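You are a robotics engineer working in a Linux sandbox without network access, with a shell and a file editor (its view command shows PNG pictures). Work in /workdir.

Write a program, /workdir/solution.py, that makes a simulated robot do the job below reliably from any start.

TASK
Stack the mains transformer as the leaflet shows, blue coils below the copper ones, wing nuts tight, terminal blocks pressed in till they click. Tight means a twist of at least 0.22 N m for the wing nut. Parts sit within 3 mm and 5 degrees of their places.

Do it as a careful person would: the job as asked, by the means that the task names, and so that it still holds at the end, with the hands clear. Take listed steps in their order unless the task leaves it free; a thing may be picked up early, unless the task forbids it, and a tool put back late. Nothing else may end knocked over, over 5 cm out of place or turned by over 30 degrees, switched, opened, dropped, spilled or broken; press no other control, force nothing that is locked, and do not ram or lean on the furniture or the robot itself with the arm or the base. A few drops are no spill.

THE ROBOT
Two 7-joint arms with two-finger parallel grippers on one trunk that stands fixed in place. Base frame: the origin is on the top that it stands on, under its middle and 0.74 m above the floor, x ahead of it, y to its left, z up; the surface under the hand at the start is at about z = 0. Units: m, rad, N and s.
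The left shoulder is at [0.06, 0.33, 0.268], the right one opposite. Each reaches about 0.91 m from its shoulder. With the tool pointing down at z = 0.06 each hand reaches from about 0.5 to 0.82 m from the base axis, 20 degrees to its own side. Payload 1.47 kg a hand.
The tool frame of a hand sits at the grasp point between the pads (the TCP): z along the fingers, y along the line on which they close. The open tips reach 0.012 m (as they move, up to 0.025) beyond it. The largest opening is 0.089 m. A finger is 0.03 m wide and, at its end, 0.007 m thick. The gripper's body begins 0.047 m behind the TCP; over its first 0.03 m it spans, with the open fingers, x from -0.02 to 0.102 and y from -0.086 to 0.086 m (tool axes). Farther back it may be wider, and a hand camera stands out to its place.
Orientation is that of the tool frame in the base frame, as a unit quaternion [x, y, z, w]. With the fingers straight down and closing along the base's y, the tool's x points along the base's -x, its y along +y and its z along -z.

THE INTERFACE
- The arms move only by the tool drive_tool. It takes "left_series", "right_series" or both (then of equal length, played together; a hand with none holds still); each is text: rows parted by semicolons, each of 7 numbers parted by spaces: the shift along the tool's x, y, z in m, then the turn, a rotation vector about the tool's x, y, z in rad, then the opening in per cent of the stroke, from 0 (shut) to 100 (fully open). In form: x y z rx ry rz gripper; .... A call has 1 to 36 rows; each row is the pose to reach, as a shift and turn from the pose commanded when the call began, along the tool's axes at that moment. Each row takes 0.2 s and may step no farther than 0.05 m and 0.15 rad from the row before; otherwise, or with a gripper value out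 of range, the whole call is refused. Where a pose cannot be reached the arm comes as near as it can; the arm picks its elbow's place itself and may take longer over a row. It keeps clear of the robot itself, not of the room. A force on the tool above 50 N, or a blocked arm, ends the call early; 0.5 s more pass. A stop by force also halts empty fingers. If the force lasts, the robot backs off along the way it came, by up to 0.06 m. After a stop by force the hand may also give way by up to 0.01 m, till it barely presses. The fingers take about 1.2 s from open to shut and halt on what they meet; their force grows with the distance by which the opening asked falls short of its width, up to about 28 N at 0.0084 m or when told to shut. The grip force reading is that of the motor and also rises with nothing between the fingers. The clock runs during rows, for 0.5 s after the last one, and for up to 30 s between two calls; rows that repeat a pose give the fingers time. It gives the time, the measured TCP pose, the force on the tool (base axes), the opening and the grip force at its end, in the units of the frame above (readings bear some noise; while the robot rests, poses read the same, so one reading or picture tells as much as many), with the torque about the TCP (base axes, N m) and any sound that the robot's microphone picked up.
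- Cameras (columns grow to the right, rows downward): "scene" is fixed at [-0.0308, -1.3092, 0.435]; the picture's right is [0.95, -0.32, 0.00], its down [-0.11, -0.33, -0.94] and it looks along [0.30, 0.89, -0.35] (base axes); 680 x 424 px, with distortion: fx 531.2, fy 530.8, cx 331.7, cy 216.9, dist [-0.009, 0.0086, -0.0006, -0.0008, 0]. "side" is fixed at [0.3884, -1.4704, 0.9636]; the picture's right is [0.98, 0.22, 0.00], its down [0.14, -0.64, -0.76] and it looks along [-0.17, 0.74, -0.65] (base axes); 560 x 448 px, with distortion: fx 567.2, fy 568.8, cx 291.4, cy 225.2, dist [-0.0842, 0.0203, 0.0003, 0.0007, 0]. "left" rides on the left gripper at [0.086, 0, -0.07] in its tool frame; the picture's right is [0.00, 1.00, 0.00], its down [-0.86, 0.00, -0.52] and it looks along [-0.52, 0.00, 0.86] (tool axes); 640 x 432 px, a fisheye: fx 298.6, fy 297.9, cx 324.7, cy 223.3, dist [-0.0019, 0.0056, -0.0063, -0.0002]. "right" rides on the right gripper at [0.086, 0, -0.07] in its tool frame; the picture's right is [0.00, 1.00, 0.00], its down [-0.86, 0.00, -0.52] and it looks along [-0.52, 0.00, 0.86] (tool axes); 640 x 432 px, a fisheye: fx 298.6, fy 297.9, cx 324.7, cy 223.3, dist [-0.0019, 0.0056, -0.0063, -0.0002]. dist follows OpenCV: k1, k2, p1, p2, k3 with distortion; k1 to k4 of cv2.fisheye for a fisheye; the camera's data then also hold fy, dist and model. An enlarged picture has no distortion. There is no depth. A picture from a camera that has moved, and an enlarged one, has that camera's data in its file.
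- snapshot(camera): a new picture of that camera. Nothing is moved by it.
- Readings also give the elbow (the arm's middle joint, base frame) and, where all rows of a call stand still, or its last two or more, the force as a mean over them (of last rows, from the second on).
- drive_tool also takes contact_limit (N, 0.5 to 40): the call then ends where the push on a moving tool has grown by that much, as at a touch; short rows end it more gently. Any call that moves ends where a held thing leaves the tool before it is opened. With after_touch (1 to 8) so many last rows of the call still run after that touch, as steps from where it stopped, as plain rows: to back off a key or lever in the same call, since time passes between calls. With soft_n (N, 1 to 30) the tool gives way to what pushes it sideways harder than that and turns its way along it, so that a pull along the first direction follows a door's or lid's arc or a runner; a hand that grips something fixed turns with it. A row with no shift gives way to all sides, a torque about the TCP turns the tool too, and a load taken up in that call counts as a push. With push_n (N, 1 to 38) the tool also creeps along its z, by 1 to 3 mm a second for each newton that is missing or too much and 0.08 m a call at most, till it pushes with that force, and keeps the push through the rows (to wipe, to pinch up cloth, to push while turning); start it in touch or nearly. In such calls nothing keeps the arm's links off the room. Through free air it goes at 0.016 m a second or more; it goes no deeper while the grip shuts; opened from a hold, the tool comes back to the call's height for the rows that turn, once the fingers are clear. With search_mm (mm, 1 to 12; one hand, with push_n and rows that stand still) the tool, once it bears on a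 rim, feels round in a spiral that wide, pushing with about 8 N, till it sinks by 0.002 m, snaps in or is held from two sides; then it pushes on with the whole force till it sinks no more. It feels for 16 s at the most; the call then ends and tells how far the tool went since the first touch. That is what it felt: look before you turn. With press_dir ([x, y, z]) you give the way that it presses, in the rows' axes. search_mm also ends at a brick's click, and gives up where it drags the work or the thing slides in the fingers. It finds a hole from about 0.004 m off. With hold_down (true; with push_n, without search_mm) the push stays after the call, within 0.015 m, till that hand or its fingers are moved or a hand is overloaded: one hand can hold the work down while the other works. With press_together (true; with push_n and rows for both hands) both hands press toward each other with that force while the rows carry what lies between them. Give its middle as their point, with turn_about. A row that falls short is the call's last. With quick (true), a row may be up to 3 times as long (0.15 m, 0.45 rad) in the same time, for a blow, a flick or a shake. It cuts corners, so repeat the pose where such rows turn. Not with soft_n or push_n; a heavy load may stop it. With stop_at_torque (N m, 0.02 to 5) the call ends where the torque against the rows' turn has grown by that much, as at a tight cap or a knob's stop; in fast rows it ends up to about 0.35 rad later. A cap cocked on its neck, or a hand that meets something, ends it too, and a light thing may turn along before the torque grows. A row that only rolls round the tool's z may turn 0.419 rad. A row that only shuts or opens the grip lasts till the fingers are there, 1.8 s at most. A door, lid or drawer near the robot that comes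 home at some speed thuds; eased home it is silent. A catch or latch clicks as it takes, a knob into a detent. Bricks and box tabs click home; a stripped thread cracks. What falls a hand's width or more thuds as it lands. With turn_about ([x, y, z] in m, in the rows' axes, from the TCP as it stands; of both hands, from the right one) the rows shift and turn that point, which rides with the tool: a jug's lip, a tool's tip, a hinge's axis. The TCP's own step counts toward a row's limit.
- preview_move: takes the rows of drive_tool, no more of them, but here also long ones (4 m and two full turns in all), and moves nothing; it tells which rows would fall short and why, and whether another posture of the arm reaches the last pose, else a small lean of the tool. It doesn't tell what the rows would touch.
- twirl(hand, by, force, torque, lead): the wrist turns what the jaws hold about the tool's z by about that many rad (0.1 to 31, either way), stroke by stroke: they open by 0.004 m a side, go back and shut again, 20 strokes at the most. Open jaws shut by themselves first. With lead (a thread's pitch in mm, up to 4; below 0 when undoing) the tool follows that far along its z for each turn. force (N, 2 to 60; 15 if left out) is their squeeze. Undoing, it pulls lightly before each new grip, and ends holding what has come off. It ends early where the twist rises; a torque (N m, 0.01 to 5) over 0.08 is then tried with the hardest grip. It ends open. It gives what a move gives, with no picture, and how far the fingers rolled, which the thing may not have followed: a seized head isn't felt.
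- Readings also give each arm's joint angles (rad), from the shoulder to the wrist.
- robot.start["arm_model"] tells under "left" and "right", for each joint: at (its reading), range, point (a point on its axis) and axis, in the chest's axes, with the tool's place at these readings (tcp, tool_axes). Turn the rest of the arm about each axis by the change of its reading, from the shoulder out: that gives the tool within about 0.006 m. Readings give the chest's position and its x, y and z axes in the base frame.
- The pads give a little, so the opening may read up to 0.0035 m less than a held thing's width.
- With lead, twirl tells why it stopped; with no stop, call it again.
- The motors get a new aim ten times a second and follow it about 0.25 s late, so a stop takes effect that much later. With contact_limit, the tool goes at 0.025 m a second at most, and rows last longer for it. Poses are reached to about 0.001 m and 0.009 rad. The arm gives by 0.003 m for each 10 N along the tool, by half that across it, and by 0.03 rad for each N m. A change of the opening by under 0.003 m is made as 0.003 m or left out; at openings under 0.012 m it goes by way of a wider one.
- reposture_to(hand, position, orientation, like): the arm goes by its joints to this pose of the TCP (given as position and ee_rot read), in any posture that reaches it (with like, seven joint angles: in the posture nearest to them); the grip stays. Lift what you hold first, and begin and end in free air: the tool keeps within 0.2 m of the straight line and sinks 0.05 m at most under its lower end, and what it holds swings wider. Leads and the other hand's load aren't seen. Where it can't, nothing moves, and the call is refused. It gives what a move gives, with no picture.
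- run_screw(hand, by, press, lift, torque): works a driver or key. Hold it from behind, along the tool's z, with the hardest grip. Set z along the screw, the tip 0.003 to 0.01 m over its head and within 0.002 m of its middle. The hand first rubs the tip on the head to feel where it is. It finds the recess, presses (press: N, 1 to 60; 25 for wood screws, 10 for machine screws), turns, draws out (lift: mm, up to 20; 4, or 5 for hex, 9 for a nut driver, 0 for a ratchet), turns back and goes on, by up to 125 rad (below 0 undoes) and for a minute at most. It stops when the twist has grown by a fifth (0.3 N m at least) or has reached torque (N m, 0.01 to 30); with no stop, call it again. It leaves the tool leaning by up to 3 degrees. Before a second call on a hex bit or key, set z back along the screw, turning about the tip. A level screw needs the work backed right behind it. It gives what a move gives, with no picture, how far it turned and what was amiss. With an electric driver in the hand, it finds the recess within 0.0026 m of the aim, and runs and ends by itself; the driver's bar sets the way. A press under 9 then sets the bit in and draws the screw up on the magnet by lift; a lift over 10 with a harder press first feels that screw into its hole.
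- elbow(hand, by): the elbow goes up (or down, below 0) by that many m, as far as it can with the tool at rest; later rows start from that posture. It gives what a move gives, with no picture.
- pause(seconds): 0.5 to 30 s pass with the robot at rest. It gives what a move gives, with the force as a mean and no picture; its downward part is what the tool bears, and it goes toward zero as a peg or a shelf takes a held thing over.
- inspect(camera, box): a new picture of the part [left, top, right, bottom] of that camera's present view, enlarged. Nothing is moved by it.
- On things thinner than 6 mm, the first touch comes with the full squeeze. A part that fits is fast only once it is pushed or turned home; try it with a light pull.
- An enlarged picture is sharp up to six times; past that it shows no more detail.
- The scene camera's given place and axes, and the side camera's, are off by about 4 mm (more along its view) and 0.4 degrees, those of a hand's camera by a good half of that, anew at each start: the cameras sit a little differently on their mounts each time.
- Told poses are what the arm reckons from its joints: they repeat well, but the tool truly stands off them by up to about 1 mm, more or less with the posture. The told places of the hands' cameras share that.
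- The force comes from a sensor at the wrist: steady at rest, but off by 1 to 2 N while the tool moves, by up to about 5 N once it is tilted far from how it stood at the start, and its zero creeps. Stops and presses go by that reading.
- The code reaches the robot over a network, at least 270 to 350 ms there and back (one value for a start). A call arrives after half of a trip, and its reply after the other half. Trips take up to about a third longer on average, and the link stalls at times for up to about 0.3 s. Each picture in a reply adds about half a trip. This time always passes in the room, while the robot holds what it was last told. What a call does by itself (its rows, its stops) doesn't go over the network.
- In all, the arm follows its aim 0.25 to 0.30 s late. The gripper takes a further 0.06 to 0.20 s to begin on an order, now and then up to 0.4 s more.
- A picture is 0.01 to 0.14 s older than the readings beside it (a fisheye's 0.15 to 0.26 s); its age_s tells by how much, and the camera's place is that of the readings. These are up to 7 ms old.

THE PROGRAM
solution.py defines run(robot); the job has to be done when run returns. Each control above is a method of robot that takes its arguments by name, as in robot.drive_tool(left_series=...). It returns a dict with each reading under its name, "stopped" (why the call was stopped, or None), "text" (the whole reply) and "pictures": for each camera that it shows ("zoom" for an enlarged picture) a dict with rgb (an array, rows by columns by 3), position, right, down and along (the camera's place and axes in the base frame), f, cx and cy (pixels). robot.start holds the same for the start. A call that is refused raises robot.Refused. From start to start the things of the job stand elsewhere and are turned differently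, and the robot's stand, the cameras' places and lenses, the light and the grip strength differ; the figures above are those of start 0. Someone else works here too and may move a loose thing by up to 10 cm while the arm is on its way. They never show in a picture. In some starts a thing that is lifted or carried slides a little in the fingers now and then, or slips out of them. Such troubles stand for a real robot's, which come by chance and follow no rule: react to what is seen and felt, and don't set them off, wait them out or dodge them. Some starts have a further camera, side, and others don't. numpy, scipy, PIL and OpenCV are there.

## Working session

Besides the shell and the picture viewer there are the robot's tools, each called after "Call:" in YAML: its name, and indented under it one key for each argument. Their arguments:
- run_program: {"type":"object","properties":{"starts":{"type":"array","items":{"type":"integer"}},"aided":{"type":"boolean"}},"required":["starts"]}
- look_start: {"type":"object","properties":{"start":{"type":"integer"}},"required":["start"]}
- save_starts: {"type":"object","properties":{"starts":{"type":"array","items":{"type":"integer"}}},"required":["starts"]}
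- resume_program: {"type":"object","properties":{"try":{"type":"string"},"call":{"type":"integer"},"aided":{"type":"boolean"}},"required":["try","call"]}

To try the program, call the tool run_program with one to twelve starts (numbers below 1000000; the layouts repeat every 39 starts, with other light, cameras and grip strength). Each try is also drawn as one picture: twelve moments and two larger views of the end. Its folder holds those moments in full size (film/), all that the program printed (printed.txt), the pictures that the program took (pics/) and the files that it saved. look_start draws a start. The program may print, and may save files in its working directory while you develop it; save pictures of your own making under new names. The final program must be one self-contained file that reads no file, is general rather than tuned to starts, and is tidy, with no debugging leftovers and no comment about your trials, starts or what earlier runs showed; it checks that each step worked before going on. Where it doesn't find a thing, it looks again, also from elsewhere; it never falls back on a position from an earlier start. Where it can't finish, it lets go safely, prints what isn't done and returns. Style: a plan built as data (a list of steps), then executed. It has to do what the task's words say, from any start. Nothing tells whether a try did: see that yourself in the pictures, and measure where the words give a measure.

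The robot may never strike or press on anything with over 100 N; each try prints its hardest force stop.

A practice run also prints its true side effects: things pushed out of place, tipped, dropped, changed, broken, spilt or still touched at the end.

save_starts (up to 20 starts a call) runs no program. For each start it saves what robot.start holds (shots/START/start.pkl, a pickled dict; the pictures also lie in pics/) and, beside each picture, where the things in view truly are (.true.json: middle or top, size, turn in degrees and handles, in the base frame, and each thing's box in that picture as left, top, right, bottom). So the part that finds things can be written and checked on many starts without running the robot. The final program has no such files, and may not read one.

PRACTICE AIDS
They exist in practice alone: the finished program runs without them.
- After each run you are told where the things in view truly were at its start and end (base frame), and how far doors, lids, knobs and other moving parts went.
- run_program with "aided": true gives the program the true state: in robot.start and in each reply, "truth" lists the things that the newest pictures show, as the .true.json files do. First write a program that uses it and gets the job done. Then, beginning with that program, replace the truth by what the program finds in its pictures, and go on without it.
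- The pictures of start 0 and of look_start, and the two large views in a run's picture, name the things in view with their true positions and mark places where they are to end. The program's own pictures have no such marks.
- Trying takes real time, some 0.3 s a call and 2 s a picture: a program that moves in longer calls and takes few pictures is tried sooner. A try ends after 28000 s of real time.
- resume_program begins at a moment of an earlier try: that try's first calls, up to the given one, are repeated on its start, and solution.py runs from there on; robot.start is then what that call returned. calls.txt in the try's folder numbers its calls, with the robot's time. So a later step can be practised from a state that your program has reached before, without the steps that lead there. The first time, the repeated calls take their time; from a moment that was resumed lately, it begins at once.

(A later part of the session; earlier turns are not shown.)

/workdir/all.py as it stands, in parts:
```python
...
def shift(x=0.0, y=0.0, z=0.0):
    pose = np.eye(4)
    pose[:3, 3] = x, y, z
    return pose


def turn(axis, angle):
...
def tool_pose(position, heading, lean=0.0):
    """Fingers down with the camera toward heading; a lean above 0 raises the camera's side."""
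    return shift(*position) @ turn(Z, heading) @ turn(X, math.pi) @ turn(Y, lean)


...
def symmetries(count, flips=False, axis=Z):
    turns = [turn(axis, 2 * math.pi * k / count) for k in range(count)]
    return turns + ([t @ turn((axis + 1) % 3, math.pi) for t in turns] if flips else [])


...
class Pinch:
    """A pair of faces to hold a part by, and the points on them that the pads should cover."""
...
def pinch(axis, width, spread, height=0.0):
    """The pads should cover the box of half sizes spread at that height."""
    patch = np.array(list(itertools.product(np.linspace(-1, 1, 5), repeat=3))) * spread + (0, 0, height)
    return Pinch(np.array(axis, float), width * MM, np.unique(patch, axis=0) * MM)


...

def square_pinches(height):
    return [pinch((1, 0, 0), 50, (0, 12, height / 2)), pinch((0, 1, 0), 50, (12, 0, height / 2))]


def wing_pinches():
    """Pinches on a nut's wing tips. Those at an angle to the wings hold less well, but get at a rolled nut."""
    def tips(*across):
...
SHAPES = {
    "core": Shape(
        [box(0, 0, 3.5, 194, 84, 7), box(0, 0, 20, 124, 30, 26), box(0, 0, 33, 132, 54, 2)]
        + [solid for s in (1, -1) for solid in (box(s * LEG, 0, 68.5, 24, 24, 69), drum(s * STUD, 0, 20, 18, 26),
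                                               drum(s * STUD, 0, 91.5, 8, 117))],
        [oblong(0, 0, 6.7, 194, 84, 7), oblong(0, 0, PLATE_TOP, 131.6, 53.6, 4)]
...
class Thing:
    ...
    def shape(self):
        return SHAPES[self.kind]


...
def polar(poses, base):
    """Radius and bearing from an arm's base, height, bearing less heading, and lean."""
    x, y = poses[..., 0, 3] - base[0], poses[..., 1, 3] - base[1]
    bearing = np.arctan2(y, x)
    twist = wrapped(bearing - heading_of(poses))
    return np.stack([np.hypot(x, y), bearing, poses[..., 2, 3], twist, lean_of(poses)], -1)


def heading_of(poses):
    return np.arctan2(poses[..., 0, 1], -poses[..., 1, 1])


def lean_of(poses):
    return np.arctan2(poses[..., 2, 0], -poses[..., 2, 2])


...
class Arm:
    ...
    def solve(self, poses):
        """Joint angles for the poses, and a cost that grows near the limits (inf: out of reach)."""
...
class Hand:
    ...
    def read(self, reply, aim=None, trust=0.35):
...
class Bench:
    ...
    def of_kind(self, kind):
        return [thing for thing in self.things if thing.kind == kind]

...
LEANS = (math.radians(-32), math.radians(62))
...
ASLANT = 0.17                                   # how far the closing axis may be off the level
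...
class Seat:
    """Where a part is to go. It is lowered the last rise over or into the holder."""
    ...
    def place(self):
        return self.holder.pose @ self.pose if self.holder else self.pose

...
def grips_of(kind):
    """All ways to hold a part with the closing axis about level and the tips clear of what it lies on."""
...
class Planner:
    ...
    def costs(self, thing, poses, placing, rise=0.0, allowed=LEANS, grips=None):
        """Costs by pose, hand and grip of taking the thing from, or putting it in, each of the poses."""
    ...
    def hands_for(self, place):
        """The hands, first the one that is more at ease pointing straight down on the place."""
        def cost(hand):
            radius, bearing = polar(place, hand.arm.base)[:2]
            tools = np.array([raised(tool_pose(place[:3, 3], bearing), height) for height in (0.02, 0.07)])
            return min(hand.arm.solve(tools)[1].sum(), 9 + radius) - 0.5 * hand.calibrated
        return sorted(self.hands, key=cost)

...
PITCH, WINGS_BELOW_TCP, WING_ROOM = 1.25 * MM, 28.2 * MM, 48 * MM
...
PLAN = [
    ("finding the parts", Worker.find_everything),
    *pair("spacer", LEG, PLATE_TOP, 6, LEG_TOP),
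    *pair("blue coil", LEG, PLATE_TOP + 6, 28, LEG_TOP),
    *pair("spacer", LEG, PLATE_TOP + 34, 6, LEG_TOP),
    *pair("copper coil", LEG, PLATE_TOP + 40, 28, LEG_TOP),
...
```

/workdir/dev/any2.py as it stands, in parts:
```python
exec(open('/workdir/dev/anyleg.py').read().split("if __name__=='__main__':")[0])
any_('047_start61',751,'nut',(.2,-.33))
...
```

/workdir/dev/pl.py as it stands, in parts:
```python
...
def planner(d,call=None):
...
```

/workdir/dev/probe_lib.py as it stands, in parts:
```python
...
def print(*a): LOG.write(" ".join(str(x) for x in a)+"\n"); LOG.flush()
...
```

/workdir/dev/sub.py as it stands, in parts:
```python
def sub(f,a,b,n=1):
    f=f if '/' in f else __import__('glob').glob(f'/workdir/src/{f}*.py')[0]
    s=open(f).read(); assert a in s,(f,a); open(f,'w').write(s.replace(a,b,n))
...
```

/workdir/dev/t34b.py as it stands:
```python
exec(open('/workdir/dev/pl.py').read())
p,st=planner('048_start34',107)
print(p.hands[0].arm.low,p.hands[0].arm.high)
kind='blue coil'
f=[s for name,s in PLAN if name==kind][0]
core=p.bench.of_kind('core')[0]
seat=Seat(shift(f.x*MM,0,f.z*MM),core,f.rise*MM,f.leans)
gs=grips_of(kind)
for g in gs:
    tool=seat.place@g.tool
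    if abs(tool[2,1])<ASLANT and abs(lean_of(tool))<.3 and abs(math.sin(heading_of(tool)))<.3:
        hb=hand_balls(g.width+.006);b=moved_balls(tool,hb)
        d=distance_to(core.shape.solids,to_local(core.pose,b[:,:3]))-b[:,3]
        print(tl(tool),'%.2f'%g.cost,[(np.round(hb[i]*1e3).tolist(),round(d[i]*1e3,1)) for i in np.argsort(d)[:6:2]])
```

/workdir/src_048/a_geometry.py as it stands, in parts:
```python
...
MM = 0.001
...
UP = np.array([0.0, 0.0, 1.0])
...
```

```bash
cd /workdir; cat src/g_worker.py
```

```text
# ---------------------------------------------------------------- working with the hands

FAINT_SUPPORT, KNOWN_SUPPORT, SEEN_SUPPORT, GOOD_SUPPORT = 0.33, 0.45, 0.6, 0.8
SIDE_STEP, HOVER = 45 * MM, 12 * MM
NEAR_BY, FROM_AFAR = 0.21, 0.32      # heights of the tool for looking round a point
ON_STUD = np.array([0.5 * MM, 0.5 * MM, 3 * MM, 0.01, 0.01, 0.1])
PITCH, WINGS_BELOW_TCP, WING_ROOM = 1.25 * MM, 28.2 * MM, 48 * MM
STROKE_END, FAST_ROLL, TIGHT = 1.3, 0.4, 0.36
NUT_DOWN, STROKES_A_NUT = (BAR_TOP + 3 + 10.5) * MM, 36
CLICK_PUSH, LEGS_A_PART = 26, 24
TRIFLES = ("nut", "terminal", "washer", "spacer")       # light enough to be knocked aside by a falling part
SHALLOW_GRIP = 0.6      # for a grip that costs more, the finger tips feel for the floor
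STANDING = np.array([1.5 * MM, 1.5 * MM, 0.7 * MM, 0.003, 0.003, 0.02])
FEELERS = MM * np.array([(0, 0), (1, 0), (-1, 0), (0, 1), (0, -1), (1.2, 1.2), (-1.2, 1.2), (-1.2, -1.2), (1.2, -1.2)])
# Hand, place of the TCP and heading for pictures of the bench; the second round looks from elsewhere.
SURVEYS = [[("left", 0.33, 0.17, 0), ("left", 0.36, 0.4, 0), ("right", 0.33, -0.8, 0), ("right", 0.33, -0.55, 0),
            ("right", 0.36, -0.3, 0), ("right", 0.33, -0.05, 0)],
           [("right", x, y, heading) for x, heading in ((0.22, -QUARTER), (0.42, QUARTER))
            for y in (-0.68, -0.48, -0.15, 0.02)]
           + [("left", x, y, heading) for x, heading in ((0.22, -QUARTER), (0.42, QUARTER)) for y in (0.15, 0.5)]]
TILES = list(itertools.product((-0.05, 0.19, 0.45), (-0.39, -0.13, 0.13, 0.39)))     # to search, with y from the core


class Worker:
    def __init__(self, robot):
        self.robot, self.bench = robot, Bench()
        self.hands = {name: Hand(robot, name) for name in ("right", "left")}
        self.planner = Planner(self.bench, list(self.hands.values()))
        self.parked = set()

    # ---- getting about

    def travel(self, hand, pose, onward=()):
        for other in self.hands.values():
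            if other is not hand:
                self.park(other)
        self.swing(hand, pose, onward)

    def swing(self, hand, pose, onward=()):
        """Goes to the pose, in a posture from which the poses onward can be reached too."""
        self.parked.discard(hand)
        if np.linalg.norm(to_twist(inverse(hand.pose) @ pose) * (1, 1, 1, 0.1, 0.1, 0.1)) < 12 * MM:
            return hand.follow([pose])
        hand.lift_elbow()
        for straighten in (False, True):
            if straighten:
                self.straighten(hand, pose)
            path = self.planner.path(hand, pose, onward)
            if path:
                with contextlib.suppress(OutOfReach):
                    hand.follow(path)
                    return hand.lift_elbow(0.3) if self.planner.forearm_room(hand) < 10 * MM else None
        raise OutOfReach(f"the {hand.name} arm finds no way there")

    def straighten(self, hand, goal):
        """Rises, and goes by the joints to a plain posture high up on the way to the goal."""
        first, last = polar(np.array([hand.pose, goal]) @ shift(z=-WRIST), hand.arm.base)
        hops = np.linspace(first, last, 2 + int(abs(last - first)[1] / 1.1))
        plain = np.array([from_polar((np.clip(radius, 0.32, 0.42), bearing, 0.4, 0, 0), hand.arm.base)
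                          for radius, bearing in hops[:, :2]])
        plain[-1] = plain[-1] @ turn(Z, np.clip(last[3], -2.4, 2.4))
        for height in (0.24, 0.36):
            with contextlib.suppress(OutOfReach):
                hand.follow([shift(*(plain[0] - hand.aim)[:2, 3] * (height > 0.3) / 2, max(height - hand.aim[2, 3], 0))
                             @ hand.aim])
        for pose in plain:
            if hand.pose[2, 3] < HIGH_UP or not hand.reposture(pose):
                hand.follow(self.planner.retreat(hand, pose))
                if hand.pose[2, 3] > HIGH_UP:
                    hand.reposture(pose)

    def park(self, hand):
        if hand not in self.parked:
            self.swing(hand, from_polar((0.34, math.copysign(1.2, hand.arm.base[1]), 0.36, 0, 0), hand.arm.base))
            self.parked.add(hand)

    # ---- looking

    def survey(self, stations):
        pictures = []
        for name, x, y, heading in stations:
            if self.bench.area[1] - 0.15 < y < self.bench.area[3] + 0.15:
                with contextlib.suppress(Trouble):
                    self.travel(self.hands[name], tool_pose((x, y, 0.38), heading, 0.26))
                    pictures.append(self.hands[name].snapshot())
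        return pictures

    def find_kinds(self, kinds, pictures):
        """Finds the core and the things of the kinds, adding rounds of pictures until none is missing."""
        bench = self.bench
        bench.things = bench.of_kind("robot")
        for count, stations in enumerate(SURVEYS, 1):
            if len(pictures) < count:
                pictures.append(self.survey(stations))
            views = sum(pictures[:count], [])
            if (bench.of_kind("core") or bench.find_core(views)) and bench.find_kit(kinds, views):
                break
        if not bench.of_kind("core"):
            raise GiveUp("the core is not to be seen")

    def find_everything(self):
        """Finds the large things, fits the cameras' mounts on them, and then finds all things anew."""
        pictures = []
        self.find_kinds(LANDMARKS, pictures)
        for hand in self.hands.values():
            self.calibrate(hand)
        self.find_kinds(KIT, pictures)

    def look_round(self, hand, point, height, size):
        """Enlarged pictures of a point from several sides, with the tool about so high above the bench."""
        radius, bearing = polar(shift(*point), hand.arm.base)[:2]
        middle = from_polar((np.clip(radius, 0.22, 0.62 - 0.4 * height), bearing, height, 0, 0), hand.arm.base)[:3, 3]
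        poses = np.array([tool_pose(middle + lift * UP, bearing - twist, lean) @ shift(0.3 * (height - NEAR_BY))
                          for twist, lean, lift in ((-2.0, 0, 0), (-0.7, 0.45, 0), (0.6, 0, 0.1), (1.9, -0.15, 0))])
        pictures, hand.asked = [], STROKE
        for pose in poses[self.planner.are_free(hand, poses)]:
            with contextlib.suppress(Trouble):
                self.travel(hand, pose)
                pictures.append(hand.zoom(point, size))
        return pictures

    def look_about(self, point, height, size):
        """Such pictures by the hand that is at ease there, and by the other one if that gets too few."""
        pictures = []
        for hand in self.planner.hands_for(shift(*point)):
            if len(pictures) < 3:
                self.calibrate(hand)
                more = self.look_round(hand, point, height, size)
                pictures = more + pictures * (len(more) < 3)
        return pictures

    def calibrate(self, hand):
        """Fits the camera's mount to views of one thing from several sides."""
        def remoteness(thing):
            return abs(polar(thing.pose, hand.arm.base)[0] - 0.42)

        things = [thing for thing in self.bench.besides(*self.bench.fitted)
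                  if thing.kind in ("core", *LANDMARKS) and remoteness(thing) < 0.17]
        for thing in sorted(things, key=lambda thing: remoteness(thing) - 2 * thing.shape.radius)[:2]:
            if hand.calibrated:
                break
            others = self.bench.besides(thing)
            pictures = self.look_round(hand, thing.pose[:3, 3] + 0.03 * UP, NEAR_BY, 2.2 * thing.shape.radius + 0.02)
            if len(pictures) > 2:
                pose = fit_mount(thing, pictures, others)
                hand.calibrated = min(support(thing.shape, pose, [each], others) for each in pictures) > SEEN_SUPPORT
                thing.pose, hand.mount_error = (pose, hand.mount_error) if hand.calibrated else (thing.pose, np.eye(4))

    def measure(self, thing, pictures, play, spans, least=SEEN_SUPPORT):
        """Fits the thing anew, and tells whether the pictures bear it out."""
        shape, others, step = thing.shape, self.bench.besides(thing), max(1.2 * MM, spans[X] / 25)
        starts = [thing.pose, sweep(shape, thing.pose, pictures, others, spans, step)]
        poses = [refine(shape, start, pictures, others, play, reach=1.25 * step) for start in starts]
        scores = [support(shape, pose, pictures, others) for pose in poses]
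        best = int(scores[1] > scores[0] + 0.02)
        thing.score = scores[best]
        if thing.score > least:
            thing.pose = poses[best]
        return thing.score > least

    def look_at(self, hand, thing):
        """Measures a thing that lies free from close by, and tells whether it is there."""
        picture = hand.zoom(thing.pose[:3, 3], 2 * thing.shape.radius + 0.03)
        shape, expected = thing.shape, thing.pose
        shows_heading = len(shape.alike) < 24 or abs(expected[2, Z]) < 0.9
        for span, angle in ((7 * MM, 0.12), (16 * MM, 0.5)):
            fits = []
            for thing.pose in similar_poses(shape, expected):
                self.measure(thing, [picture], ON_TOP, (span, span, 0, 0, 0, angle * shows_heading))
                fits.append((thing.score - 0.1 * bool(fits), thing.pose))
            thing.score, thing.pose = max(fits, key=lambda fit: fit[0])
            if thing.score > GOOD_SUPPORT:
                break
        return thing.score > (FAINT_SUPPORT if thing.sure else SEEN_SUPPORT)

    def look_wide(self, place):
        return self.look_about(np.array([*place[:2, 3], 0.03]), FROM_AFAR, 0.4)

    def clues(self, kind, near):
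        """Rounds of guesses worth a closer look: round the pose near, all over the bench, and the faint ones."""
        bench, faint = self.bench, []
        core = bench.of_kind("core")[0]
        tiles = [shift(x, bench.room.pose[1, 3] + y) for x, y in TILES]
        for count, place in enumerate([near, *sorted(tiles, key=lambda tile: gap_between(tile, near))]):
            pictures = self.look_wide(place)
            if len(pictures) > 1:
                if not count and gap_between(near, core.pose) < 0.12:
                    with contextlib.suppress(Moved):
                        self.measure_holder(core, pictures)
                guesses = [guess for guess in bench.guesses(kind, place, pictures) if bench.covers(guess.pose)]
                plain = [guess for rank, guess in enumerate(guesses[:4])
                         if guess.score > (KNOWN_SUPPORT if count else 0.1 * rank)]
                faint += guesses[len(plain):]
                yield plain
        yield distinct(faint)[:10]

    def look_closely(self, kind, guess):
        """The best fit of a thing near the guess. What lies beside it may have been knocked, and is fitted anew."""
        shape, bench = SHAPES[kind], self.bench
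        pictures = self.look_about(guess[:3, 3], max(NEAR_BY, guess[2, 3] + 0.12), 2 * shape.radius + 0.07)
        if len(pictures) < 2:
            return Thing(kind, guess)
        for other in bench.besides(*bench.fitted):
            if other.kind in TRIFLES and gap_between(other.pose, guess) < shape.radius + other.shape.radius:
                self.measure(other, pictures, ON_TOP, (12 * MM, 12 * MM, 0, 0, 0, 0.7))
        return bench.locate(kind, guess, pictures)

    def seek(self, kind, near):
        """Finds one more thing of the kind, and makes sure of it from close by. A faint fit counts only near."""
        best = Thing(kind, near)
        for guesses in self.clues(kind, near):
            for guess in guesses:
                fit = self.look_closely(kind, guess.pose)
                if fit.score > best.score and (fit.score > 0.7 * fit.shape.crisp or gap_between(fit.pose, near) < 0.2):
                    best = fit
                if best.score > 0.85 * best.shape.crisp:
                    break
            if best.score > 0.7 * best.shape.crisp:
                break
        if best.score < FAINT_SUPPORT:
            raise GiveUp(f"a {kind} is nowhere to be seen")
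        best.sure = True
        self.bench.things.append(best)
        return best

    def find_again(self, thing):
        self.bench.things.remove(thing)
        return self.seek(thing.kind, thing.pose)

    def measure_load(self, hand):
        """Fits the load in the fingers, and tells whether it is seen there."""
        thing, gripped = hand.load, hand.pose @ hand.gripped
        picture = hand.zoom(gripped[:3, 3], 2 * thing.shape.radius + 0.02)
        pose, score, slid = fit_load(thing.shape, gripped, picture, self.bench.besides(thing))
        if score > SEEN_SUPPORT:
            thing.pose, hand.in_hand = pose, inverse(hand.pose) @ pose
            hand.gripped = hand.in_hand if slid else hand.gripped
        return score > SEEN_SUPPORT

    def measure_holder(self, holder, pictures, widest=15 * MM):
        """Fits what a part goes onto. It stands level, but each arm sees it a little differently."""
        fitted, before = self.bench.fitted, holder.pose
        level = fitted[holder].pose[2, 3] if holder in fitted else 0.0
        holder.pose = shift(*before[:2, 3], level) @ turn(Z, math.atan2(before[1, 0], before[0, 0]))
        if not any(self.measure(holder, pictures, STANDING, (span, span, 0, 0, 0, 6 * span), least)
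                   for span, least in ((3.6 * MM, SEEN_SUPPORT), (widest, KNOWN_SUPPORT))):
            raise Moved(f"the {holder.kind} is not seen where it was")
        for thing, seat in fitted.items():
            if seat.holder is holder:
                thing.pose = holder.pose @ inverse(before) @ thing.pose

    # ---- taking and putting

    def take(self, leg):
        thing, hand, width, planned, way = leg.thing, leg.hand, leg.grip.width, leg.start, way_up(leg.start)
        hand.asked = width + 2 * FINGER_ROOM
        self.travel(hand, raised(planned, LOOK_HEIGHT, way), [raised(planned, LOOK_HEIGHT / 2, way), planned])
        if not self.look_at(hand, thing):
            raise Lost(f"the {thing.kind} is not where it was")
        grasp = leg.start
        if gap_between(grasp, planned) > 7 * MM or angle_between(grasp, planned) > 0.12:
            raise Replan(f"the {thing.kind} lies a little differently")
        thing.sure = False
        hand.follow([raised(grasp, 45 * MM, way)])
        short = hand.lower(raised(grasp, 4 * MM, way), 3, 3 * MM, way) + 4 * MM
        if short < 6 * MM:
            sunk_tips = moved_balls(raised(grasp, -3 * MM, way), tip_balls(width))
            on_floor = clearance(sunk_tips, self.bench.obstacles(hand, thing)) < -1.5 * MM
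            feel = 4 * MM * (leg.grip.cost > SHALLOW_GRIP and on_floor)
            short = hand.lower(raised(grasp, -feel, way), 2, 1 * MM - feel / 8, way) - feel
        if short > 2.5 * MM:
            hand.follow([raised(grasp, LOOK_HEIGHT, way)])
            raise Blocked(f"the fingers met something beside the {thing.kind}")
        hand.empty = max(width - 7 * MM, EMPTY) if not leg.grip.rough else EMPTY
        hand.set_fingers(max(hand.empty - 5 * MM, 0))
        if hand.opening < hand.empty or abs(hand.opening - width + 1 * MM) > 2.5 * MM and not leg.grip.rough:
< truncated lines 277-305 >
....sin(lean_of(tool)), 0) ** 2
            poses += [shift(*(side * share * SIDE_STEP * across - (back - less) * ahead)) @ tool
                      for less in (0, 0.03, -0.03, 0.06) for share in (1, 0.5)]
        foot = seat.place[:3, 3] * (1, 1, 0)
        eye = hand.lens.told_mount[:3, 3]
        in_sight = ~hidden_by(hand_solids(STROKE)[:1], eye, np.array([to_local(pose, foot) for pose in poses]), -8 * MM)
        return poses[np.argmax(self.planner.are_free(hand, np.array(poses)) * (1 + in_sight))]

    @staticmethod
    def seat_picture(leg):
        return leg.hand.zoom(leg.seat.place[:3, 3] + leg.seat.rise / 2 * UP, max(0.16, 2.4 * leg.thing.shape.radius))

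    def view_holder(self, leg):
        """Measures what the part goes onto from both sides, in the posture in which it will be put there."""
        leg.views = []
        if leg.seat.holder:
            for side in (1, -1):
                with contextlib.suppress(OutOfReach):
                    self.travel(leg.hand, self.viewpoint(leg, side))
                    leg.views.append(self.seat_picture(leg))
            if not leg.views:
                raise OutOfReach(f"the {leg.hand.name} arm finds no way to the {leg.seat.holder.kind}")
            self.measure_holder(leg.seat.holder, leg.views)

    def align(self, leg):
        """Brings the load just above its seat, and measures both once more."""
        hand, seat, holder = leg.hand, leg.seat, leg.seat.holder
        for _ in range(3):
            tool = seat.place @ inverse(hand.in_hand)
            height = seat.rise + HOVER * (1 if holder else 3)
            self.travel(hand, raised(tool, height), [raised(tool, seat.rise / 2), tool])
            expected = inverse(seat.place) @ hand.load.pose
            if not self.measure_load(hand) and holder:
                raise Trouble(f"the {hand.load.kind} is not seen in the fingers")
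            if holder:
                picture, others = self.seat_picture(leg), self.bench.besides(holder)
                if len(picture.visible_edges(holder.shape, holder.pose, others)) > 40 and (
                        support(holder.shape, holder.pose, [picture], others) < 0.2):
                    raise Moved(f"the {holder.kind} has moved")
                self.measure_holder(holder, [*leg.views, picture])
            change = to_twist(inverse(expected) @ inverse(seat.place) @ hand.load.pose)
            if np.linalg.norm(change * (1, 1, 1, 0.03, 0.03, 0.03)) < 1.2 * MM:
                return

    def enter(self, hand, seat):
        """Starts the load over or into its holder, feeling round where it bears on the rim."""
        started = max(seat.rise - 6 * MM, hand.load.shape.dip)
        for x, y in FEELERS:
            tool = shift(x, y) @ seat.place @ inverse(hand.in_hand)
            if x or y:
                hand.follow([raised(tool, seat.rise + 2 * MM)])
            if hand.sink(raised(tool, started), 6, 1 * MM) < 1.7 * MM:
                return tool
        hand.rise(LOOK_HEIGHT / 2)
        raise Trouble(f"the {hand.load.kind} does not fit onto the {seat.holder.kind}")

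    def put(self, leg):
        """Lowers the load into its seat. Where the finger tips touch first, it is let go from there."""
        hand, seat, thing = leg.hand, leg.seat, leg.thing
        self.align(leg)
        tool = self.enter(hand, seat) if seat.rise > 6 * MM else seat.place @ inverse(hand.in_hand)
        if seat.rise > 12 * MM or not seat.holder:
            hand.sink(raised(tool, 5 * MM), 7, 4 * MM)
        short = hand.sink(raised(tool, -1.5 * MM), 3, 1 * MM) - 1.5 * MM
        tips = moved_balls(tool, tip_balls(hand.opening))
        overhang = max(floor_of(thing.shape, seat.place) - (tips[:, 2] - tips[:, 3]).min(), 0)
        if seat.holder and short > 3 * MM + overhang * (not thing.shape.spins):
            raise Trouble(f"the {thing.kind} stops short of its seat")
        self.let_go(leg)
        if not (leg.last and thing.shape.spins):
            if not self.look_at(hand, thing) or leg.last and not seat.holds(thing):
                raise Lost(f"the {thing.kind} is not seen where it was put")

    @staticmethod
    def let_go(leg):
        hand = leg.hand
        hand.load, leg.thing.pose = None, leg.seat.settled(leg.thing.shape)
        width = max(leg.grip.width, hand.opening)
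        hand.set_fingers(width + 2 * LET_GO_ROOM)
        hand.rise(leg.seat.rise + LOOK_HEIGHT / 2)
        hand.set_fingers(width + 4 * FINGER_ROOM)

    @staticmethod
    def free(hand):
        """Opens the fingers that have lost their load, and lifts them clear of what they may have closed on."""
        if hand.load:
            hand.load = None
            hand.set_fingers(max(hand.opening + 2 * LET_GO_ROOM, hand.empty + 2 * FINGER_ROOM))
            with contextlib.suppress(Blocked, OutOfReach):
                hand.rise(np.clip(STUD_TOP * MM + 0.03 - hand.pose[2, 3], 2 * MM, LOOK_HEIGHT))

    def tighten(self, nut, seat, snug=False):
        """Runs a nut down with the hand that is at ease there; if that is hindered, the hands take turns."""
        for hand in self.planner.hands_for(seat.place) * 2:
            try:
                self.calibrate(hand)
                return self.run_down(hand, nut, seat, snug)
            except (Blocked, OutOfReach) as trouble:
                print(f"{trouble}; trying again")
                hand.set_fingers(WING_ROOM)
        raise GiveUp("no hand can turn the nut")

    def run_down(self, hand, nut, seat, snug):
        """Turns a nut by its wings, half a turn at a time, until it is down and bears the twist."""
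        bearing = polar(seat.place, hand.arm.base)[1]
        hand.asked = WING_ROOM
        self.travel(hand, raised(self.over_wings(nut, nut.pose[:3, 3], bearing), LOOK_HEIGHT / 2))
        self.measure_nut(hand, nut, seat)
        axis, tight = nut.pose[:3, 3], False
        for stroke in range(STROKES_A_NUT):
            starting = not self.has_caught(nut, seat)
            grasp = self.over_wings(nut, axis, bearing)
            hand.follow([shift(*grasp[:3, 3] - hand.aim[:3, 3]) @ hand.aim])
            hand.roll(axis, wrapped(heading_of(hand.aim) - bearing) - wrapped(heading_of(grasp) - bearing), FAST_ROLL)
            hand.set_fingers(0)
            angle, sunk = wrapped(heading_of(grasp) - bearing) + STROKE_END, 0.0
            if starting:
                snug = hand.roll(axis, angle, FAST_ROLL, push_n=4 + min(stroke // 3, 5), stop_at_torque=0.15)
            elif not snug:
                sunk = PITCH * angle / (2 * math.pi)
                snug = hand.roll(axis, angle, FAST_ROLL, sunk, stop_at_torque=0.12)
            if snug and nut.pose[2, 3] > NUT_DOWN + 4.5 * MM:
                hand.roll(axis, wrapped(heading_of(hand.aim) - bearing) - STROKE_END, FAST_ROLL / 2)
            elif snug:
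                tight = self.twist(hand, axis)
            nut.pose = shift(*axis[:2], nut.pose[2, 3] - sunk * (not snug)) @ turn(Z, heading_of(hand.pose))
            force = hand.force
            hand.set_fingers(WING_ROOM)
            axis = axis + 0.1 * MM * (force - hand.force)
            if starting or snug or stroke % 3 == 0:
                self.measure_nut(hand, nut, seat)
            if tight:
                break
            snug = False
        hand.rise(LOOK_HEIGHT / 2)
        if not tight:
            raise GiveUp("the nut does not come tight")

    @staticmethod
    def has_caught(nut, seat):
        """Whether the nut has sunk far enough to be on the thread."""
        return nut.pose[2, 3] < seat.place[2, 3] - 1.2 * PITCH

    @staticmethod
    def twist(hand, axis):
        """Turns on in small steps, and tells whether the twist has come up to TIGHT."""
        for _ in range(12):
            hand.roll(axis, 0.08, 0.04)
            if hand.torque[Z] > TIGHT:
                return True
        return False

    @staticmethod
    def over_wings(nut, axis, bearing):
        """The tool pose for pinching the wings' faces that leaves the wrist most room to turn on."""
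        ahead = (math.atan2(nut.pose[1, 0], nut.pose[0, 0]) - bearing + STROKE_END - 0.5) % math.pi + 0.5
        return tool_pose((*axis[:2], nut.pose[2, 3] + WINGS_BELOW_TCP), bearing - STROKE_END + ahead)

    def measure_nut(self, hand, nut, seat):
        """Fits the nut on its stud; as its wings may lie in any direction, that is searched if need be."""
        picture = hand.zoom(nut.pose[:3, 3], 0.06)
        least = KNOWN_SUPPORT if self.has_caught(nut, seat) else SEEN_SUPPORT
        seen = (self.measure(nut, [picture], ON_STUD, (0, 0, 3.6 * MM, 0, 0, 0.3))
                or self.measure(nut, [picture], ON_STUD, (2.4 * MM, 2.4 * MM, 6 * MM, 0, 0, QUARTER), least))
        if not seen or gap_between(nut.pose, seat.place) > 4 * MM:
            hand.rise(LOOK_HEIGHT / 2)
            raise Lost("the nut is not on its stud")

    def plug(self, leg):
        """Feels the terminal's pegs into their holes and presses until it clicks."""
        hand, seat, thing = leg.hand, leg.seat, leg.thing
        self.align(leg)
        hand.heard = ""
        hand.lower(seat.place @ inverse(hand.in_hand), 2, 0.5 * MM)
        hand.drive([hand.aim] * 3, push_n=CLICK_PUSH, search_mm=4)
        if not hand.clicked:
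            if not self.measure_load(hand) or np.linalg.norm((thing.pose - seat.place)[:3, 3]) > 3.5 * MM:
                raise Trouble("the terminal's pegs did not find their holes")
        self.let_go(leg)
        if not hand.clicked:
            above = tool_pose(seat.place[:3, 3], heading_of(hand.pose)) @ shift(z=-tip_reach(0) - 9 * MM)
            hand.asked = 0
            hand.follow([raised(above, 25 * MM), raised(above, 10 * MM)])
            hand.lower(above, 3, 1 * MM)
            hand.drive([hand.aim] * 8, push_n=CLICK_PUSH + 6)
            hand.rise(LOOK_HEIGHT / 2)
        if not hand.clicked:
            raise Trouble("the terminal did not click")

    # ---- a step from start to end

    def deliver(self, leg, finish):
        """Brings the load into the leg's seat, or else sets it down for a new grip; tells whether it is fitted."""
        hand = leg.hand
        for attempt in range(5):
            try:
                if attempt:
                    self.view_holder(leg)
                else:
                    hand.rise(40 * MM)
                (finish if leg.last else Worker.put)(self, leg)
                return leg.last
            except Trouble as trouble:
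                if isinstance(trouble, (Lost, GiveUp)) or not hand.load:
                    raise
                print(f"{trouble}; trying again")
                depth = (leg.seat.place - hand.load.pose)[2, 3] + leg.seat.rise
                if gap_between(hand.load.pose, leg.seat.place) < 0.02:
                    with contextlib.suppress(Blocked, OutOfReach):
                        hand.rise(max(depth + LOOK_HEIGHT / 2, 2 * MM))
                if attempt or isinstance(trouble, (Blocked, OutOfReach)):
                    self.planner.failed += [(hand, leg.end)] * 2
                    leg = self.planner.way_out(leg)
        raise GiveUp(f"the {hand.load.kind} cannot be set down")

    def put_right(self, views):
        """Looks at the parts that merely stand on the stack, and puts back one that has been nudged."""
        for thing, seat in list(self.bench.fitted.items()):
            if not seat.rise:
                seen = self.measure(thing, views, STANDING, (7 * MM, 7 * MM, 0, 0, 0, 0.15))
                if not (seen and seat.holds(thing)):
                    del self.bench.fitted[thing]
                    if not seen:
                        self.find_again(thing)
                    self.fit(thing.kind, seat, Worker.put)
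                    raise Replan(f"the {thing.kind} had to be put right")

    def fit(self, kind, seat, finish):
        """Brings a part of the kind to the seat, with stops on the way where needed."""
        bench = self.bench
        loose = bench.loose(kind) or [self.seek(kind, seat.place)]
        thing = min(loose, key=lambda each: gap_between(each.pose, seat.place))
        for _ in range(LEGS_A_PART):
            try:
                if finish is Worker.plug or not seat.holds(thing):
                    leg = self.planner.first_leg(thing, seat)
                    target = leg.end
                    self.calibrate(leg.hand)
                    self.view_holder(leg)
                    if leg.last and kind == "bar":
                        self.put_right(leg.views)
                    target = leg.start
                    if not leg.grip.width:
                        self.drag(leg)
                        thing = self.find_again(thing)
                        continue
                    self.take(leg)
                    if not self.deliver(leg, finish):
                        continue
                if thing.shape.spins:
                    self.tighten(thing, seat)
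                break
            except Lost as trouble:
                print(f"{trouble}; looking for it")
                for hand in self.hands.values():
                    self.free(hand)
                thing = self.find_again(thing)
            except Trouble as trouble:
                if isinstance(trouble, GiveUp) or leg.hand.load:
                    raise
                print(f"{trouble}; trying again")
                hands = [leg.hand] if isinstance(trouble, OutOfReach) else self.hands.values()
                self.planner.failed += [(hand, target) for hand in hands] * trouble.weight
                if isinstance(trouble, Moved):
                    with contextlib.suppress(Moved):
                        self.measure_holder(leg.seat.holder, self.look_wide(leg.seat.holder.pose), 0.11)
        else:
            raise GiveUp(f"the {kind} did not get to its place")
        bench.fitted[thing] = seat

    def retighten(self):
        """Tries the nuts again, since tightening one may ease the other."""
        for nut, seat in self.bench.fitted.items():
            if nut.kind == "nut":
                try:
                    self.tighten(nut, seat, snug=True)
                except Lost as trouble:
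                    print(f"{trouble}; looking for the core")
                    self.measure_holder(seat.holder, self.look_wide(seat.holder.pose), 0.11)
                    self.tighten(nut, seat, snug=True)

    def withdraw(self):
        """Sets down what is still held, and takes the hands out of the way."""
        for hand in self.hands.values():
            with contextlib.suppress(Trouble, self.robot.Refused):
                if hand.load:
                    hand.lower(raised(hand.aim, -hand.load.pose[2, 3]), 3, 4 * MM)
                    hand.load = None
                    hand.set_fingers(hand.opening + 2 * FINGER_ROOM)
                    hand.rise(LOOK_HEIGHT)
            with contextlib.suppress(Trouble, self.robot.Refused):
                self.park(hand)
```

```bash
cd /workdir; cat dev/sub.py; cat dev/off.py | head -30; python3 - <<'E'
exec(open('/workdir/dev/sub.py').read())
sub('b','''def square_pinches(height):
    return [pinch((1, 0, 0), 50, (0, 12, height / 2)), pinch((0, 1, 0), 50, (12, 0, height / 2))]
''','''def square_pinches(height):
    """Pinches on a ring's sides. Those off the middle take the hand's camera farther from the studs."""
    middle = [pinch((1, 0, 0), 50, (0, 12, height / 2)), pinch((0, 1, 0), 50, (12, 0, height / 2))]
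    return middle + [Pinch(each.axis, each.width, each.patch + off * MM * np.cross(UP, each.axis), 1.5, (0, math.pi))
                     for each in middle for off in (8, -8)]
''')
E
python3 build.py; grep -n "^UP\|UP =" src/a_geometry.py; python3 dev/t34b.py | cut -c1-200
```

```text
def sub(f,a,b,n=1):
    f=f if '/' in f else __import__('glob').glob(f'/workdir/src/{f}*.py')[0]
    s=open(f).read(); assert a in s,(f,a); open(f,'w').write(s.replace(a,b,n))
def cut(f,a,z,b):
    "replace from the start of a up to (not including) z"
    f=f if '/' in f else __import__('glob').glob(f'/workdir/src/{f}*.py')[0]
    s=open(f).read(); i=s.index(a); j=s.index(z,i+1) if z else len(s); open(f,'w').write(s[:i]+b+s[j:])
import sys,pickle,time;sys.path+=['/workdir','/workdir/dev']
import glob
src=''.join(open(f).read() for f in sorted(glob.glob('/workdir/src/*.py')))
exec(compile(src,'/workdir/all.py','exec')); open('/workdir/all.py','w').write(src)
from mont import mont
np.set_printoptions(suppress=True,precision=2,linewidth=200)
class FH:
    mount_error=np.eye(4);load=None
def load(f,hand=None):
    h=hand or FH();out=[]
    for d in pickle.load(open(f,'rb')):
        h.pose=make_pose(d['R'],d['p']);h.opening=d['opening']
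        if 'mount' in d: h.mount_error=d['mount']
        p=Picture(d,h);p.tag=d['tag'];out.append(p)
    return out
def draw(pic,things,others=(),k=1,gam=.8,crop=None):
    im=cv2.resize((255*(pic.image/255)**gam).astype(np.uint8),None,fx=k,fy=k,interpolation=cv2.INTER_CUBIC)
    for t in things:
        e=pic.visible_edges(t.shape,t.pose,[o for o in others if o is not t])
        for u in (pic.project(to_world(t.pose,e[:,:3]))+.5)*k-.5: cv2.circle(im,(int(u[0]*16),int(u[1]*16)),16,(255,0,255),-1,cv2.LINE_AA,4)
    return im
NAMES={'transformer core':'core','iron yoke':'yoke','clamp bar':'bar','fibre spacer':'spacer','primary coil':'blue coil','secondary coil':'copper coil','stud sleeve':'sleeve','steel washer':'washer','wing nut':'nut'}
def desc(T): return '%.1f %.1f %.1f yaw %.1f'%(*(T[:3,3]*1e3),math.degrees(math.atan2(T[1,0],T[0,0])))
import json
from PIL import Image
MOUNT=make_pose(np.stack([[0,1,0],[-0.8572,0,-0.515],[-0.515,0,0.8572]],1),(0.086,0,-0.07))
def runpic(d,n,hand=None,opening=0.0887,mount=None):
    f=glob.glob(f'/workdir/runs/{d}/pics/{n:03d}_*.json')[0];j=json.load(open(f));j['rgb']=np.array(Image.open(f[:-4]+'png').convert('RGB'))
    h=hand or FH();h.opening=opening
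    R=Rotation.from_matrix(np.stack([j['right'],j['down'],j['along']],1)).as_matrix()
2512 lines
24:UP = np.array([0.0, 0.0, 1.0])
[-2.97 -1.94 -2.97  0.03 -2.97 -1.58 -2.97] [2.97 1.98 2.97 3.08 2.97 3.03 2.97]
(341.1 -362.0 66.7 h-11 l-15) 0.60 [([93.0, 0.0, -83.0, 25.0], np.float64(-24.8)), ([14.0, -29.0, 21.0, 1.0], np.float64(8.3)), ([7.0, -29.0, 21.0, 1.0], np.float64(10.2))]
(337.7 -361.3 63.4 h-11 l-0) 0.04 [([93.0, 0.0, -83.0, 25.0], np.float64(-3.0)), ([-42.0, -10.0, -105.0, 16.0], np.float64(3.6)), ([5.0, 12.0, -53.0, 6.0], np.float64(7.6))]
(334.3 -360.7 66.7 h-11 l15) 0.60 [([0.0, -26.0, -95.0, 28.0], np.float64(-0.6)), ([0.0, -11.0, -68.0, 20.0], np.float64(0.5)), ([-16.0, -4.0, -53.0, 6.0], np.float64(1.6))]
(334.3 -360.7 66.7 h169 l-15) 0.60 [([24.0, 4.0, -53.0, 6.0], np.float64(-5.2)), ([0.0, 26.0, -95.0, 28.0], np.float64(-0.6)), ([0.0, 11.0, -68.0, 20.0], np.float64(0.5))]
(337.7 -361.3 63.4 h169 l0) 0.04 [([-5.0, 4.0, -53.0, 6.0], np.float64(7.6)), ([5.0, 4.0, -53.0, 6.0], np.float64(7.6)), ([-5.0, -4.0, -53.0, 6.0], np.float64(7.6))]
(341.1 -362.0 66.7 h169 l15) 0.60 [([93.0, 0.0, -83.0, 25.0], np.float64(2.7)), ([-14.0, -29.0, 21.0, 1.0], np.float64(8.3)), ([-7.0, -29.0, 21.0, 1.0], np.float64(10.2))]
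(345.5 -362.8 63.4 h-11 l-0) 1.54 [([93.0, 0.0, -83.0, 25.0], np.float64(-11.0)), ([-42.0, 10.0, -105.0, 16.0], np.float64(4.9)), ([-16.0, -4.0, -53.0, 6.0], np.float64(7.6))]
(345.5 -362.8 63.4 h169 l0) 1.54 [([5.0, 4.0, -53.0, 6.0], np.float64(7.6)), ([5.0, -12.0, -53.0, 6.0], np.float64(7.6)), ([5.0, -4.0, -53.0, 6.0], np.float64(7.6))]
(329.8 -359.8 63.4 h-11 l-0) 1.54 [([-42.0, 10.0, -105.0, 16.0], np.float64(4.4)), ([93.0, 0.0, -83.0, 25.0], np.float64(5.0)), ([16.0, 12.0, -53.0, 6.0], np.float64(7.6))]
(329.8 -359.8 63.4 h169 l0) 1.54 [([24.0, 4.0, -53.0, 6.0], np.float64(1.7)), ([24.0, -12.0, -53.0, 6.0], np.float64(6.3)), ([-16.0, 4.0, -53.0, 6.0], np.float64(7.6))]
```

```bash
cd /workdir; cat > dev/scan.py <<'E'
exec(open('/workdir/dev/pl.py').read())
p,st=planner('048_start34',107)
def scan(x,y,h):
    b=p.bench;b.fitted={};core=Thing('core',shift(x,y)@turn(Z,math.radians(h)))
    b.things=[Thing('robot',np.eye(4)),core,Thing('leaflet',shift(.53,y)@SHAPES['leaflet'].rests[0].pose)];b.room.pose=shift(y=y)
    out=[]
    for name,f in PLAN:
        if not isinstance(f,Fit): continue
        seat=Seat(shift(f.x*MM,0,f.z*MM),b.of_kind(f.holder)[0],f.rise*MM,f.leans);t=Thing(f.kind,seat.place)
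        seats=[replace(seat,pose=seat.pose@same) for same in (symmetries(12) if t.shape.spins else t.shape.alike)]
        ends=p.costs(t,[e.place for e in seats],True,seat.rise,seat.leans)
        out.append('%s %.1f'%(name[:3],ends.min()))
        if name=='nut':
            hand=p.hands_for(seat.place)[0];bearing=polar(seat.place,hand.arm.base)[1]
            c=hand.arm.solve(np.array([tool_pose((*seat.place[:2,3],z+WINGS_BELOW_TCP),bearing+a) for a in(-1.3,0,1.3,2.3) for z in(.148,.19)]))[1].max()
            out.append('turn %.1f'%c)
        b.things.append(t);b.fitted[t]=seat
    return out
if __name__=='__main__':
    rng=np.random.default_rng(int(sys.argv[1]));t0=time.time()
    todo=[(.375,-.3684,169)]*(sys.argv[1]=='0')
    for i in range(int(sys.argv[2])):
        h=rng.choice([rng.uniform(-25,25),rng.uniform(-90,90)]);lo=.275+.06*abs(math.cos(math.radians(h)))
        todo.append((rng.uniform(lo,.42-.03*abs(math.cos(math.radians(h)))),rng.uniform(-.44,.1),h))
    for x,y,h in todo:
        o=scan(x,y,h);print('%.0f %.0f h%.0f'%(x*1e3,y*1e3,h),[e for e in o if float(e.split()[-1])>(2.5 if len(todo)>1 else 0)],'%.0fs'%(time.time()-t0),flush=True)
E
python3 dev/scan.py 0 0; (OMP_NUM_THREADS=1 timeout 500 python3 dev/scan.py 1 60 > /tmp/s1.txt & OMP_NUM_THREADS=1 timeout 500 python3 dev/scan.py 2 60 > /tmp/s2.txt; wait); cat /tmp/s1.txt /tmp/s2.txt | grep -v "\[\]"; cat /tmp/s1.txt /tmp/s2.txt | wc -l
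```

```text
375 -368 h169 ['spa 3.6', 'spa 1.3', 'blu 1.7', 'blu 0.4', 'spa 0.8', 'spa 0.4', 'cop 0.2', 'cop 0.2', 'sle 1.1', 'sle 0.7', 'bar 0.1', 'was 0.6', 'was 0.4', 'turn 0.3', 'turn 0.2'] 6s
363 -377 h-11 ['spa 3.7'] 17s
347 -368 h-2 ['spa 3.7'] 69s
385 -431 h-10 ['spa 3.5'] 87s
335 -360 h-7 ['spa 3.7'] 47s
291 -302 h86 ['spa inf'] 57s
380 -376 h-15 ['spa 3.6'] 70s
384 -310 h6 ['spa 3.6'] 76s
120
```

```bash
cd /workdir; cat dev/lg.sh dev/ld.sh; cat runs/048_start100/printed.txt | tail -30; grep -n "met something" runs/048_start100/log.txt runs/048_start100/v/log.txt 2>/dev/null | head
```

```text
#!/bin/bash
# lg.sh RUN [startS]: log without drive lines and failed alternatives
grep -h -v -E '\] +\. |nut False s0.[0-5]' /workdir/runs/$(printf %03d $1)_${2:-*}/log.txt | cut -c1-150
#!/bin/bash
# ld.sh RUN FROM TO [startS]: all log lines of calls FROM..TO, shortened
awk -v a=$2 -v b=$3 '{c=substr($1,2)+0} c>=a && c<=b' /workdir/runs/$(printf %03d $1)_${4:-*}/log.txt | grep -v 'nut False s0.[0-5]' | sed -E 's/^\[([0-9]+) [0-9]+ [0-9]+s\] +/\1 /; s/ Q[-0-9.,]+ e[0-9]+/'"${Q:+&}"'/; s/stopped in row/stop/; s/: contact.*//; s/contact_limit/cl/; s/drive //' | cut -c1-${W:-150}
the spacer slipped from the fingers; looking for it
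the blue coil stops short of its seat; trying again
the spacer stops short of its seat; trying again
the spacer slipped from the fingers; looking for it
the nut lies a little differently; trying again
the nut slipped from the fingers; looking for it
the nut slipped from the fingers; looking for it
the fingers did not close on the nut; trying again
the nut lies a little differently; trying again
the left arm finds no way there; trying again
the left arm finds no way there; trying again
the left arm finds no way there; trying again
the right arm finds no way there; trying again
the left arm met something on its way; trying again
the terminal lies a little differently; trying again
runs/048_start100/log.txt:1104:[1187 2807 2511s] TROUBLE in swing : the left arm met something on its way
```

```bash
cd /workdir; cat > dev/t34c.py <<'E'
exec(open('/workdir/dev/scan.py').read().split("if __name__")[0])
x,y,h=.291,-.302,86
print(scan(x,y,h))
b=p.bench;b.things=b.things[:3];core=b.things[1]
for side in (1,-1):
  seat=Seat(shift(side*.038,0,.037),core,.069);t=Thing('spacer',seat.place)
  for g in grips_of('spacer'):
    tool=seat.place@g.tool
    if abs(tool[2,1])<ASLANT and LEANS[0]-.03<lean_of(tool)<LEANS[1]+.03 and abs(math.sin(heading_of(tool)))>.9:
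      for hd in p.hands:
        w=why(p,hd,t,seat.place,g)
        if 'inf' not in w[1] and not w[-1] and min([c for _,c in w[-3]]+[0])>-8: print(side,hd.name,'%.1f'%g.cost,*w)
E
python3 dev/t34c.py | cut -c1-220 | head -40
```

```text
['spa 1.7', 'spa inf', 'blu 0.8', 'blu 1.6', 'spa 0.6', 'spa 1.2', 'cop 0.0', 'cop 0.8', 'yok 0.4', 'sle 0.7', 'sle 1.1', 'bar 0.5', 'was 0.4', 'was 0.7', 'nut -0.2', 'turn 0.2', 'nut 0.0', 'turn 0.3', 'ter 0.1', 'ter 0.
1 right 0.4 (293.7 -264.1 55.4 h-94 l-0) ik 0.6 up 0.4 [ 0.3 -0.4 -0.   3.  -0.   0.5  1.9] hand [('core', -4)] link []
1 left 0.4 (293.7 -264.1 55.4 h-94 l-0) ik 0.0 up 0.0 [ 1.2  0.8  0.   1.4  0.   0.9 -0.4] hand [('core', -4)] link []
1 right 1.1 (293.7 -264.1 57.6 h-94 l-0) ik 0.6 up 0.4 [ 0.3 -0.4 -0.   3.  -0.   0.6  1.9] hand [('core', -3)] link []
1 left 1.1 (293.7 -264.1 57.6 h-94 l-0) ik 0.0 up 0.0 [ 1.2  0.8  0.   1.4  0.   0.9 -0.4] hand [('core', -3)] link []
1 right 1.6 (294.0 -259.3 58.6 h-94 l15) ik 0.5 up 0.3 [ 0.4 -0.3 -0.   2.9 -0.4  0.7  2.4] hand [('core', -3)] link []
1 left 1.6 (294.0 -259.3 58.6 h-94 l15) ik 0.0 up 0.0 [ 1.2  0.6  0.   1.8  0.2  0.5 -0.6] hand [('core', -3)] link []
1 right 2.1 (294.0 -259.8 60.8 h-94 l15) ik 0.5 up 0.3 [ 0.4 -0.3 -0.   2.9 -0.4  0.7  2.4] hand [('core', -2)] link []
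1 left 2.1 (294.0 -259.8 60.8 h-94 l15) ik 0.0 up 0.0 [ 1.2  0.6  0.   1.8  0.2  0.5 -0.6] hand [('core', -2)] link []
1 right 2.1 (294.8 -247.1 59.7 h-94 l45) ik 0.6 up 0.3 [ 0.8  0.1 -0.   2.6 -0.5  1.2  2.8] hand [('core', -6)] link []
1 left 2.1 (294.8 -247.1 59.7 h-94 l45) ik 0.8 up 0.6 [ 1.1  0.6  0.1  1.9  1.8  0.3 -2.2] hand [('core', -6)] link []
1 right 2.0 (294.9 -246.6 57.5 h-94 l60) ik 0.8 up 0.6 [ 0.9  0.3 -0.   2.4 -0.6  1.4  2.9] hand [('core', -1)] link []
1 left 2.0 (294.9 -246.6 57.5 h-94 l60) ik 1.2 up 1.1 [ 1.   0.6  0.1  2.   2.2  0.6 -2.7] hand [('core', -1)] link []
1 right 1.6 (294.0 -259.3 58.6 h86 l-15) ik 0.3 up 0.2 [ 0.4 -0.3 -0.   2.9 -0.4  0.7 -0.8] hand [('core', -6)] link []
1 left 1.6 (294.0 -259.3 58.6 h86 l-15) ik 0.2 up 0.2 [1.2 0.6 0.  1.8 0.2 0.5 2.5] hand [('core', -6)] link []
1 right 2.1 (294.0 -259.8 60.8 h86 l-15) ik 0.3 up 0.2 [ 0.4 -0.3 -0.   2.9 -0.4  0.7 -0.8] hand [('core', -6)] link []
1 left 2.1 (294.0 -259.8 60.8 h86 l-15) ik 0.2 up 0.2 [1.2 0.6 0.  1.8 0.2 0.5 2.5] hand [('core', -6)] link []
1 right 0.4 (293.7 -264.1 55.4 h86 l-0) ik 0.6 up 0.4 [ 0.3 -0.4 -0.   3.  -0.   0.5 -1.2] hand [('core', -1)] link []
1 left 0.4 (293.7 -264.1 55.4 h86 l-0) ik 0.3 up 0.3 [1.2 0.8 0.  1.4 0.  0.9 2.7] hand [('core', -1)] link []
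1 right 1.1 (293.7 -264.1 57.6 h86 l-0) ik 0.6 up 0.4 [ 0.3 -0.4 -0.   3.  -0.   0.6 -1.2] hand [('core', 2)] link []
1 left 1.1 (293.7 -264.1 57.6 h86 l-0) ik 0.3 up 0.3 [1.2 0.8 0.  1.4 0.  0.9 2.7] hand [('core', 2)] link []
1 left 1.6 (293.3 -268.8 58.6 h86 l15) ik 1.1 up inf [ 1.2  1.  -0.   0.9 -0.1  1.4  2.8] hand [('core', -4)] link []
1 left 2.1 (293.3 -268.4 60.8 h86 l15) ik 1.1 up inf [ 1.2  1.  -0.   0.9 -0.1  1.4  2.8] hand [('core', -2)] link []
1 right 2.0 (292.9 -275.2 60.2 h86 l30) ik 0.8 up 0.6 [-0.1 -0.4  0.   3.   0.8  0.7 -2.3] hand [('core', -5)] link []
1 right 1.9 (293.1 -272.1 55.4 h86 l-0) ik 0.6 up 0.4 [ 0.2 -0.4 -0.   3.  -0.   0.5 -1.3] hand [('core', -1)] link []
1 left 1.9 (293.1 -272.1 55.4 h86 l-0) ik 0.3 up 0.3 [1.2 0.8 0.  1.4 0.  1.  2.7] hand [('core', -1)] link []
1 right 2.6 (293.1 -272.1 57.6 h86 l-0) ik 0.6 up 0.4 [ 0.2 -0.5 -0.   3.  -0.   0.6 -1.3] hand [('core', 2)] link []
1 left 2.6 (293.1 -272.1 57.6 h86 l-0) ik 0.3 up 0.3 [1.2 0.8 0.  1.4 0.  1.  2.7] hand [('core', 2)] link []
1 right 1.9 (294.2 -256.1 55.4 h-94 l-0) ik 0.6 up 0.4 [ 0.3 -0.4 -0.   3.  -0.   0.5  1.9] hand [('core', -3)] link []
1 left 1.9 (294.2 -256.1 55.4 h-94 l-0) ik 0.0 up 0.0 [ 1.2  0.7  0.   1.5  0.   0.9 -0.5] hand [('core', -3)] link []
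1 right 2.6 (294.2 -256.1 57.6 h-94 l-0) ik 0.6 up 0.4 [ 0.3 -0.4 -0.   3.  -0.   0.5  1.9] hand [('core', -1)] link []
1 left 2.6 (294.2 -256.1 57.6 h-94 l-0) ik 0.0 up 0.0 [ 1.2  0.7  0.   1.5  0.   0.9 -0.5] hand [('core', -1)] link []
1 right 1.9 (294.2 -256.1 55.4 h86 l-0) ik 0.5 up 0.4 [ 0.3 -0.4 -0.   3.  -0.   0.5 -1.2] hand [('core', -1)] link []
1 left 1.9 (294.2 -256.1 55.4 h86 l-0) ik 0.3 up 0.3 [1.2 0.7 0.  1.5 0.  0.9 2.7] hand [('core', -1)] link []
1 right 2.6 (294.2 -256.1 57.6 h86 l-0) ik 0.5 up 0.4 [ 0.3 -0.4 -0.   3.  -0.   0.5 -1.2] hand [('core', 2)] link []
1 left 2.6 (294.2 -256.1 57.6 h86 l-0) ik 0.3 up 0.3 [1.2 0.7 0.  1.5 0.  0.9 2.7] hand [('core', 2)] link []
-1 right 1.6 (288.0 -344.7 58.6 h-94 l-15) ik 0.6 up 0.4 [-0.2 -0.5  0.   3.   0.4  0.7  1.1] hand [('core', -6)] link []
-1 right 2.1 (288.0 -344.2 60.8 h-94 l-15) ik 0.6 up 0.4 [-0.2 -0.5  0.   3.   0.4  0.7  1.1] hand [('core', -6)] link []
-1 left 0.4 (288.3 -339.9 55.4 h-94 l-0) ik 0.8 up inf [ 1.2  1.1  0.   0.8  0.   1.2 -0.4] hand [('core', -1)] link []
-1 left 1.1 (288.3 -339.9 57.6 h-94 l-0) ik 0.8 up inf [ 1.2  1.1  0.   0.8  0.   1.2 -0.4] hand [('core', 2)] link []
```

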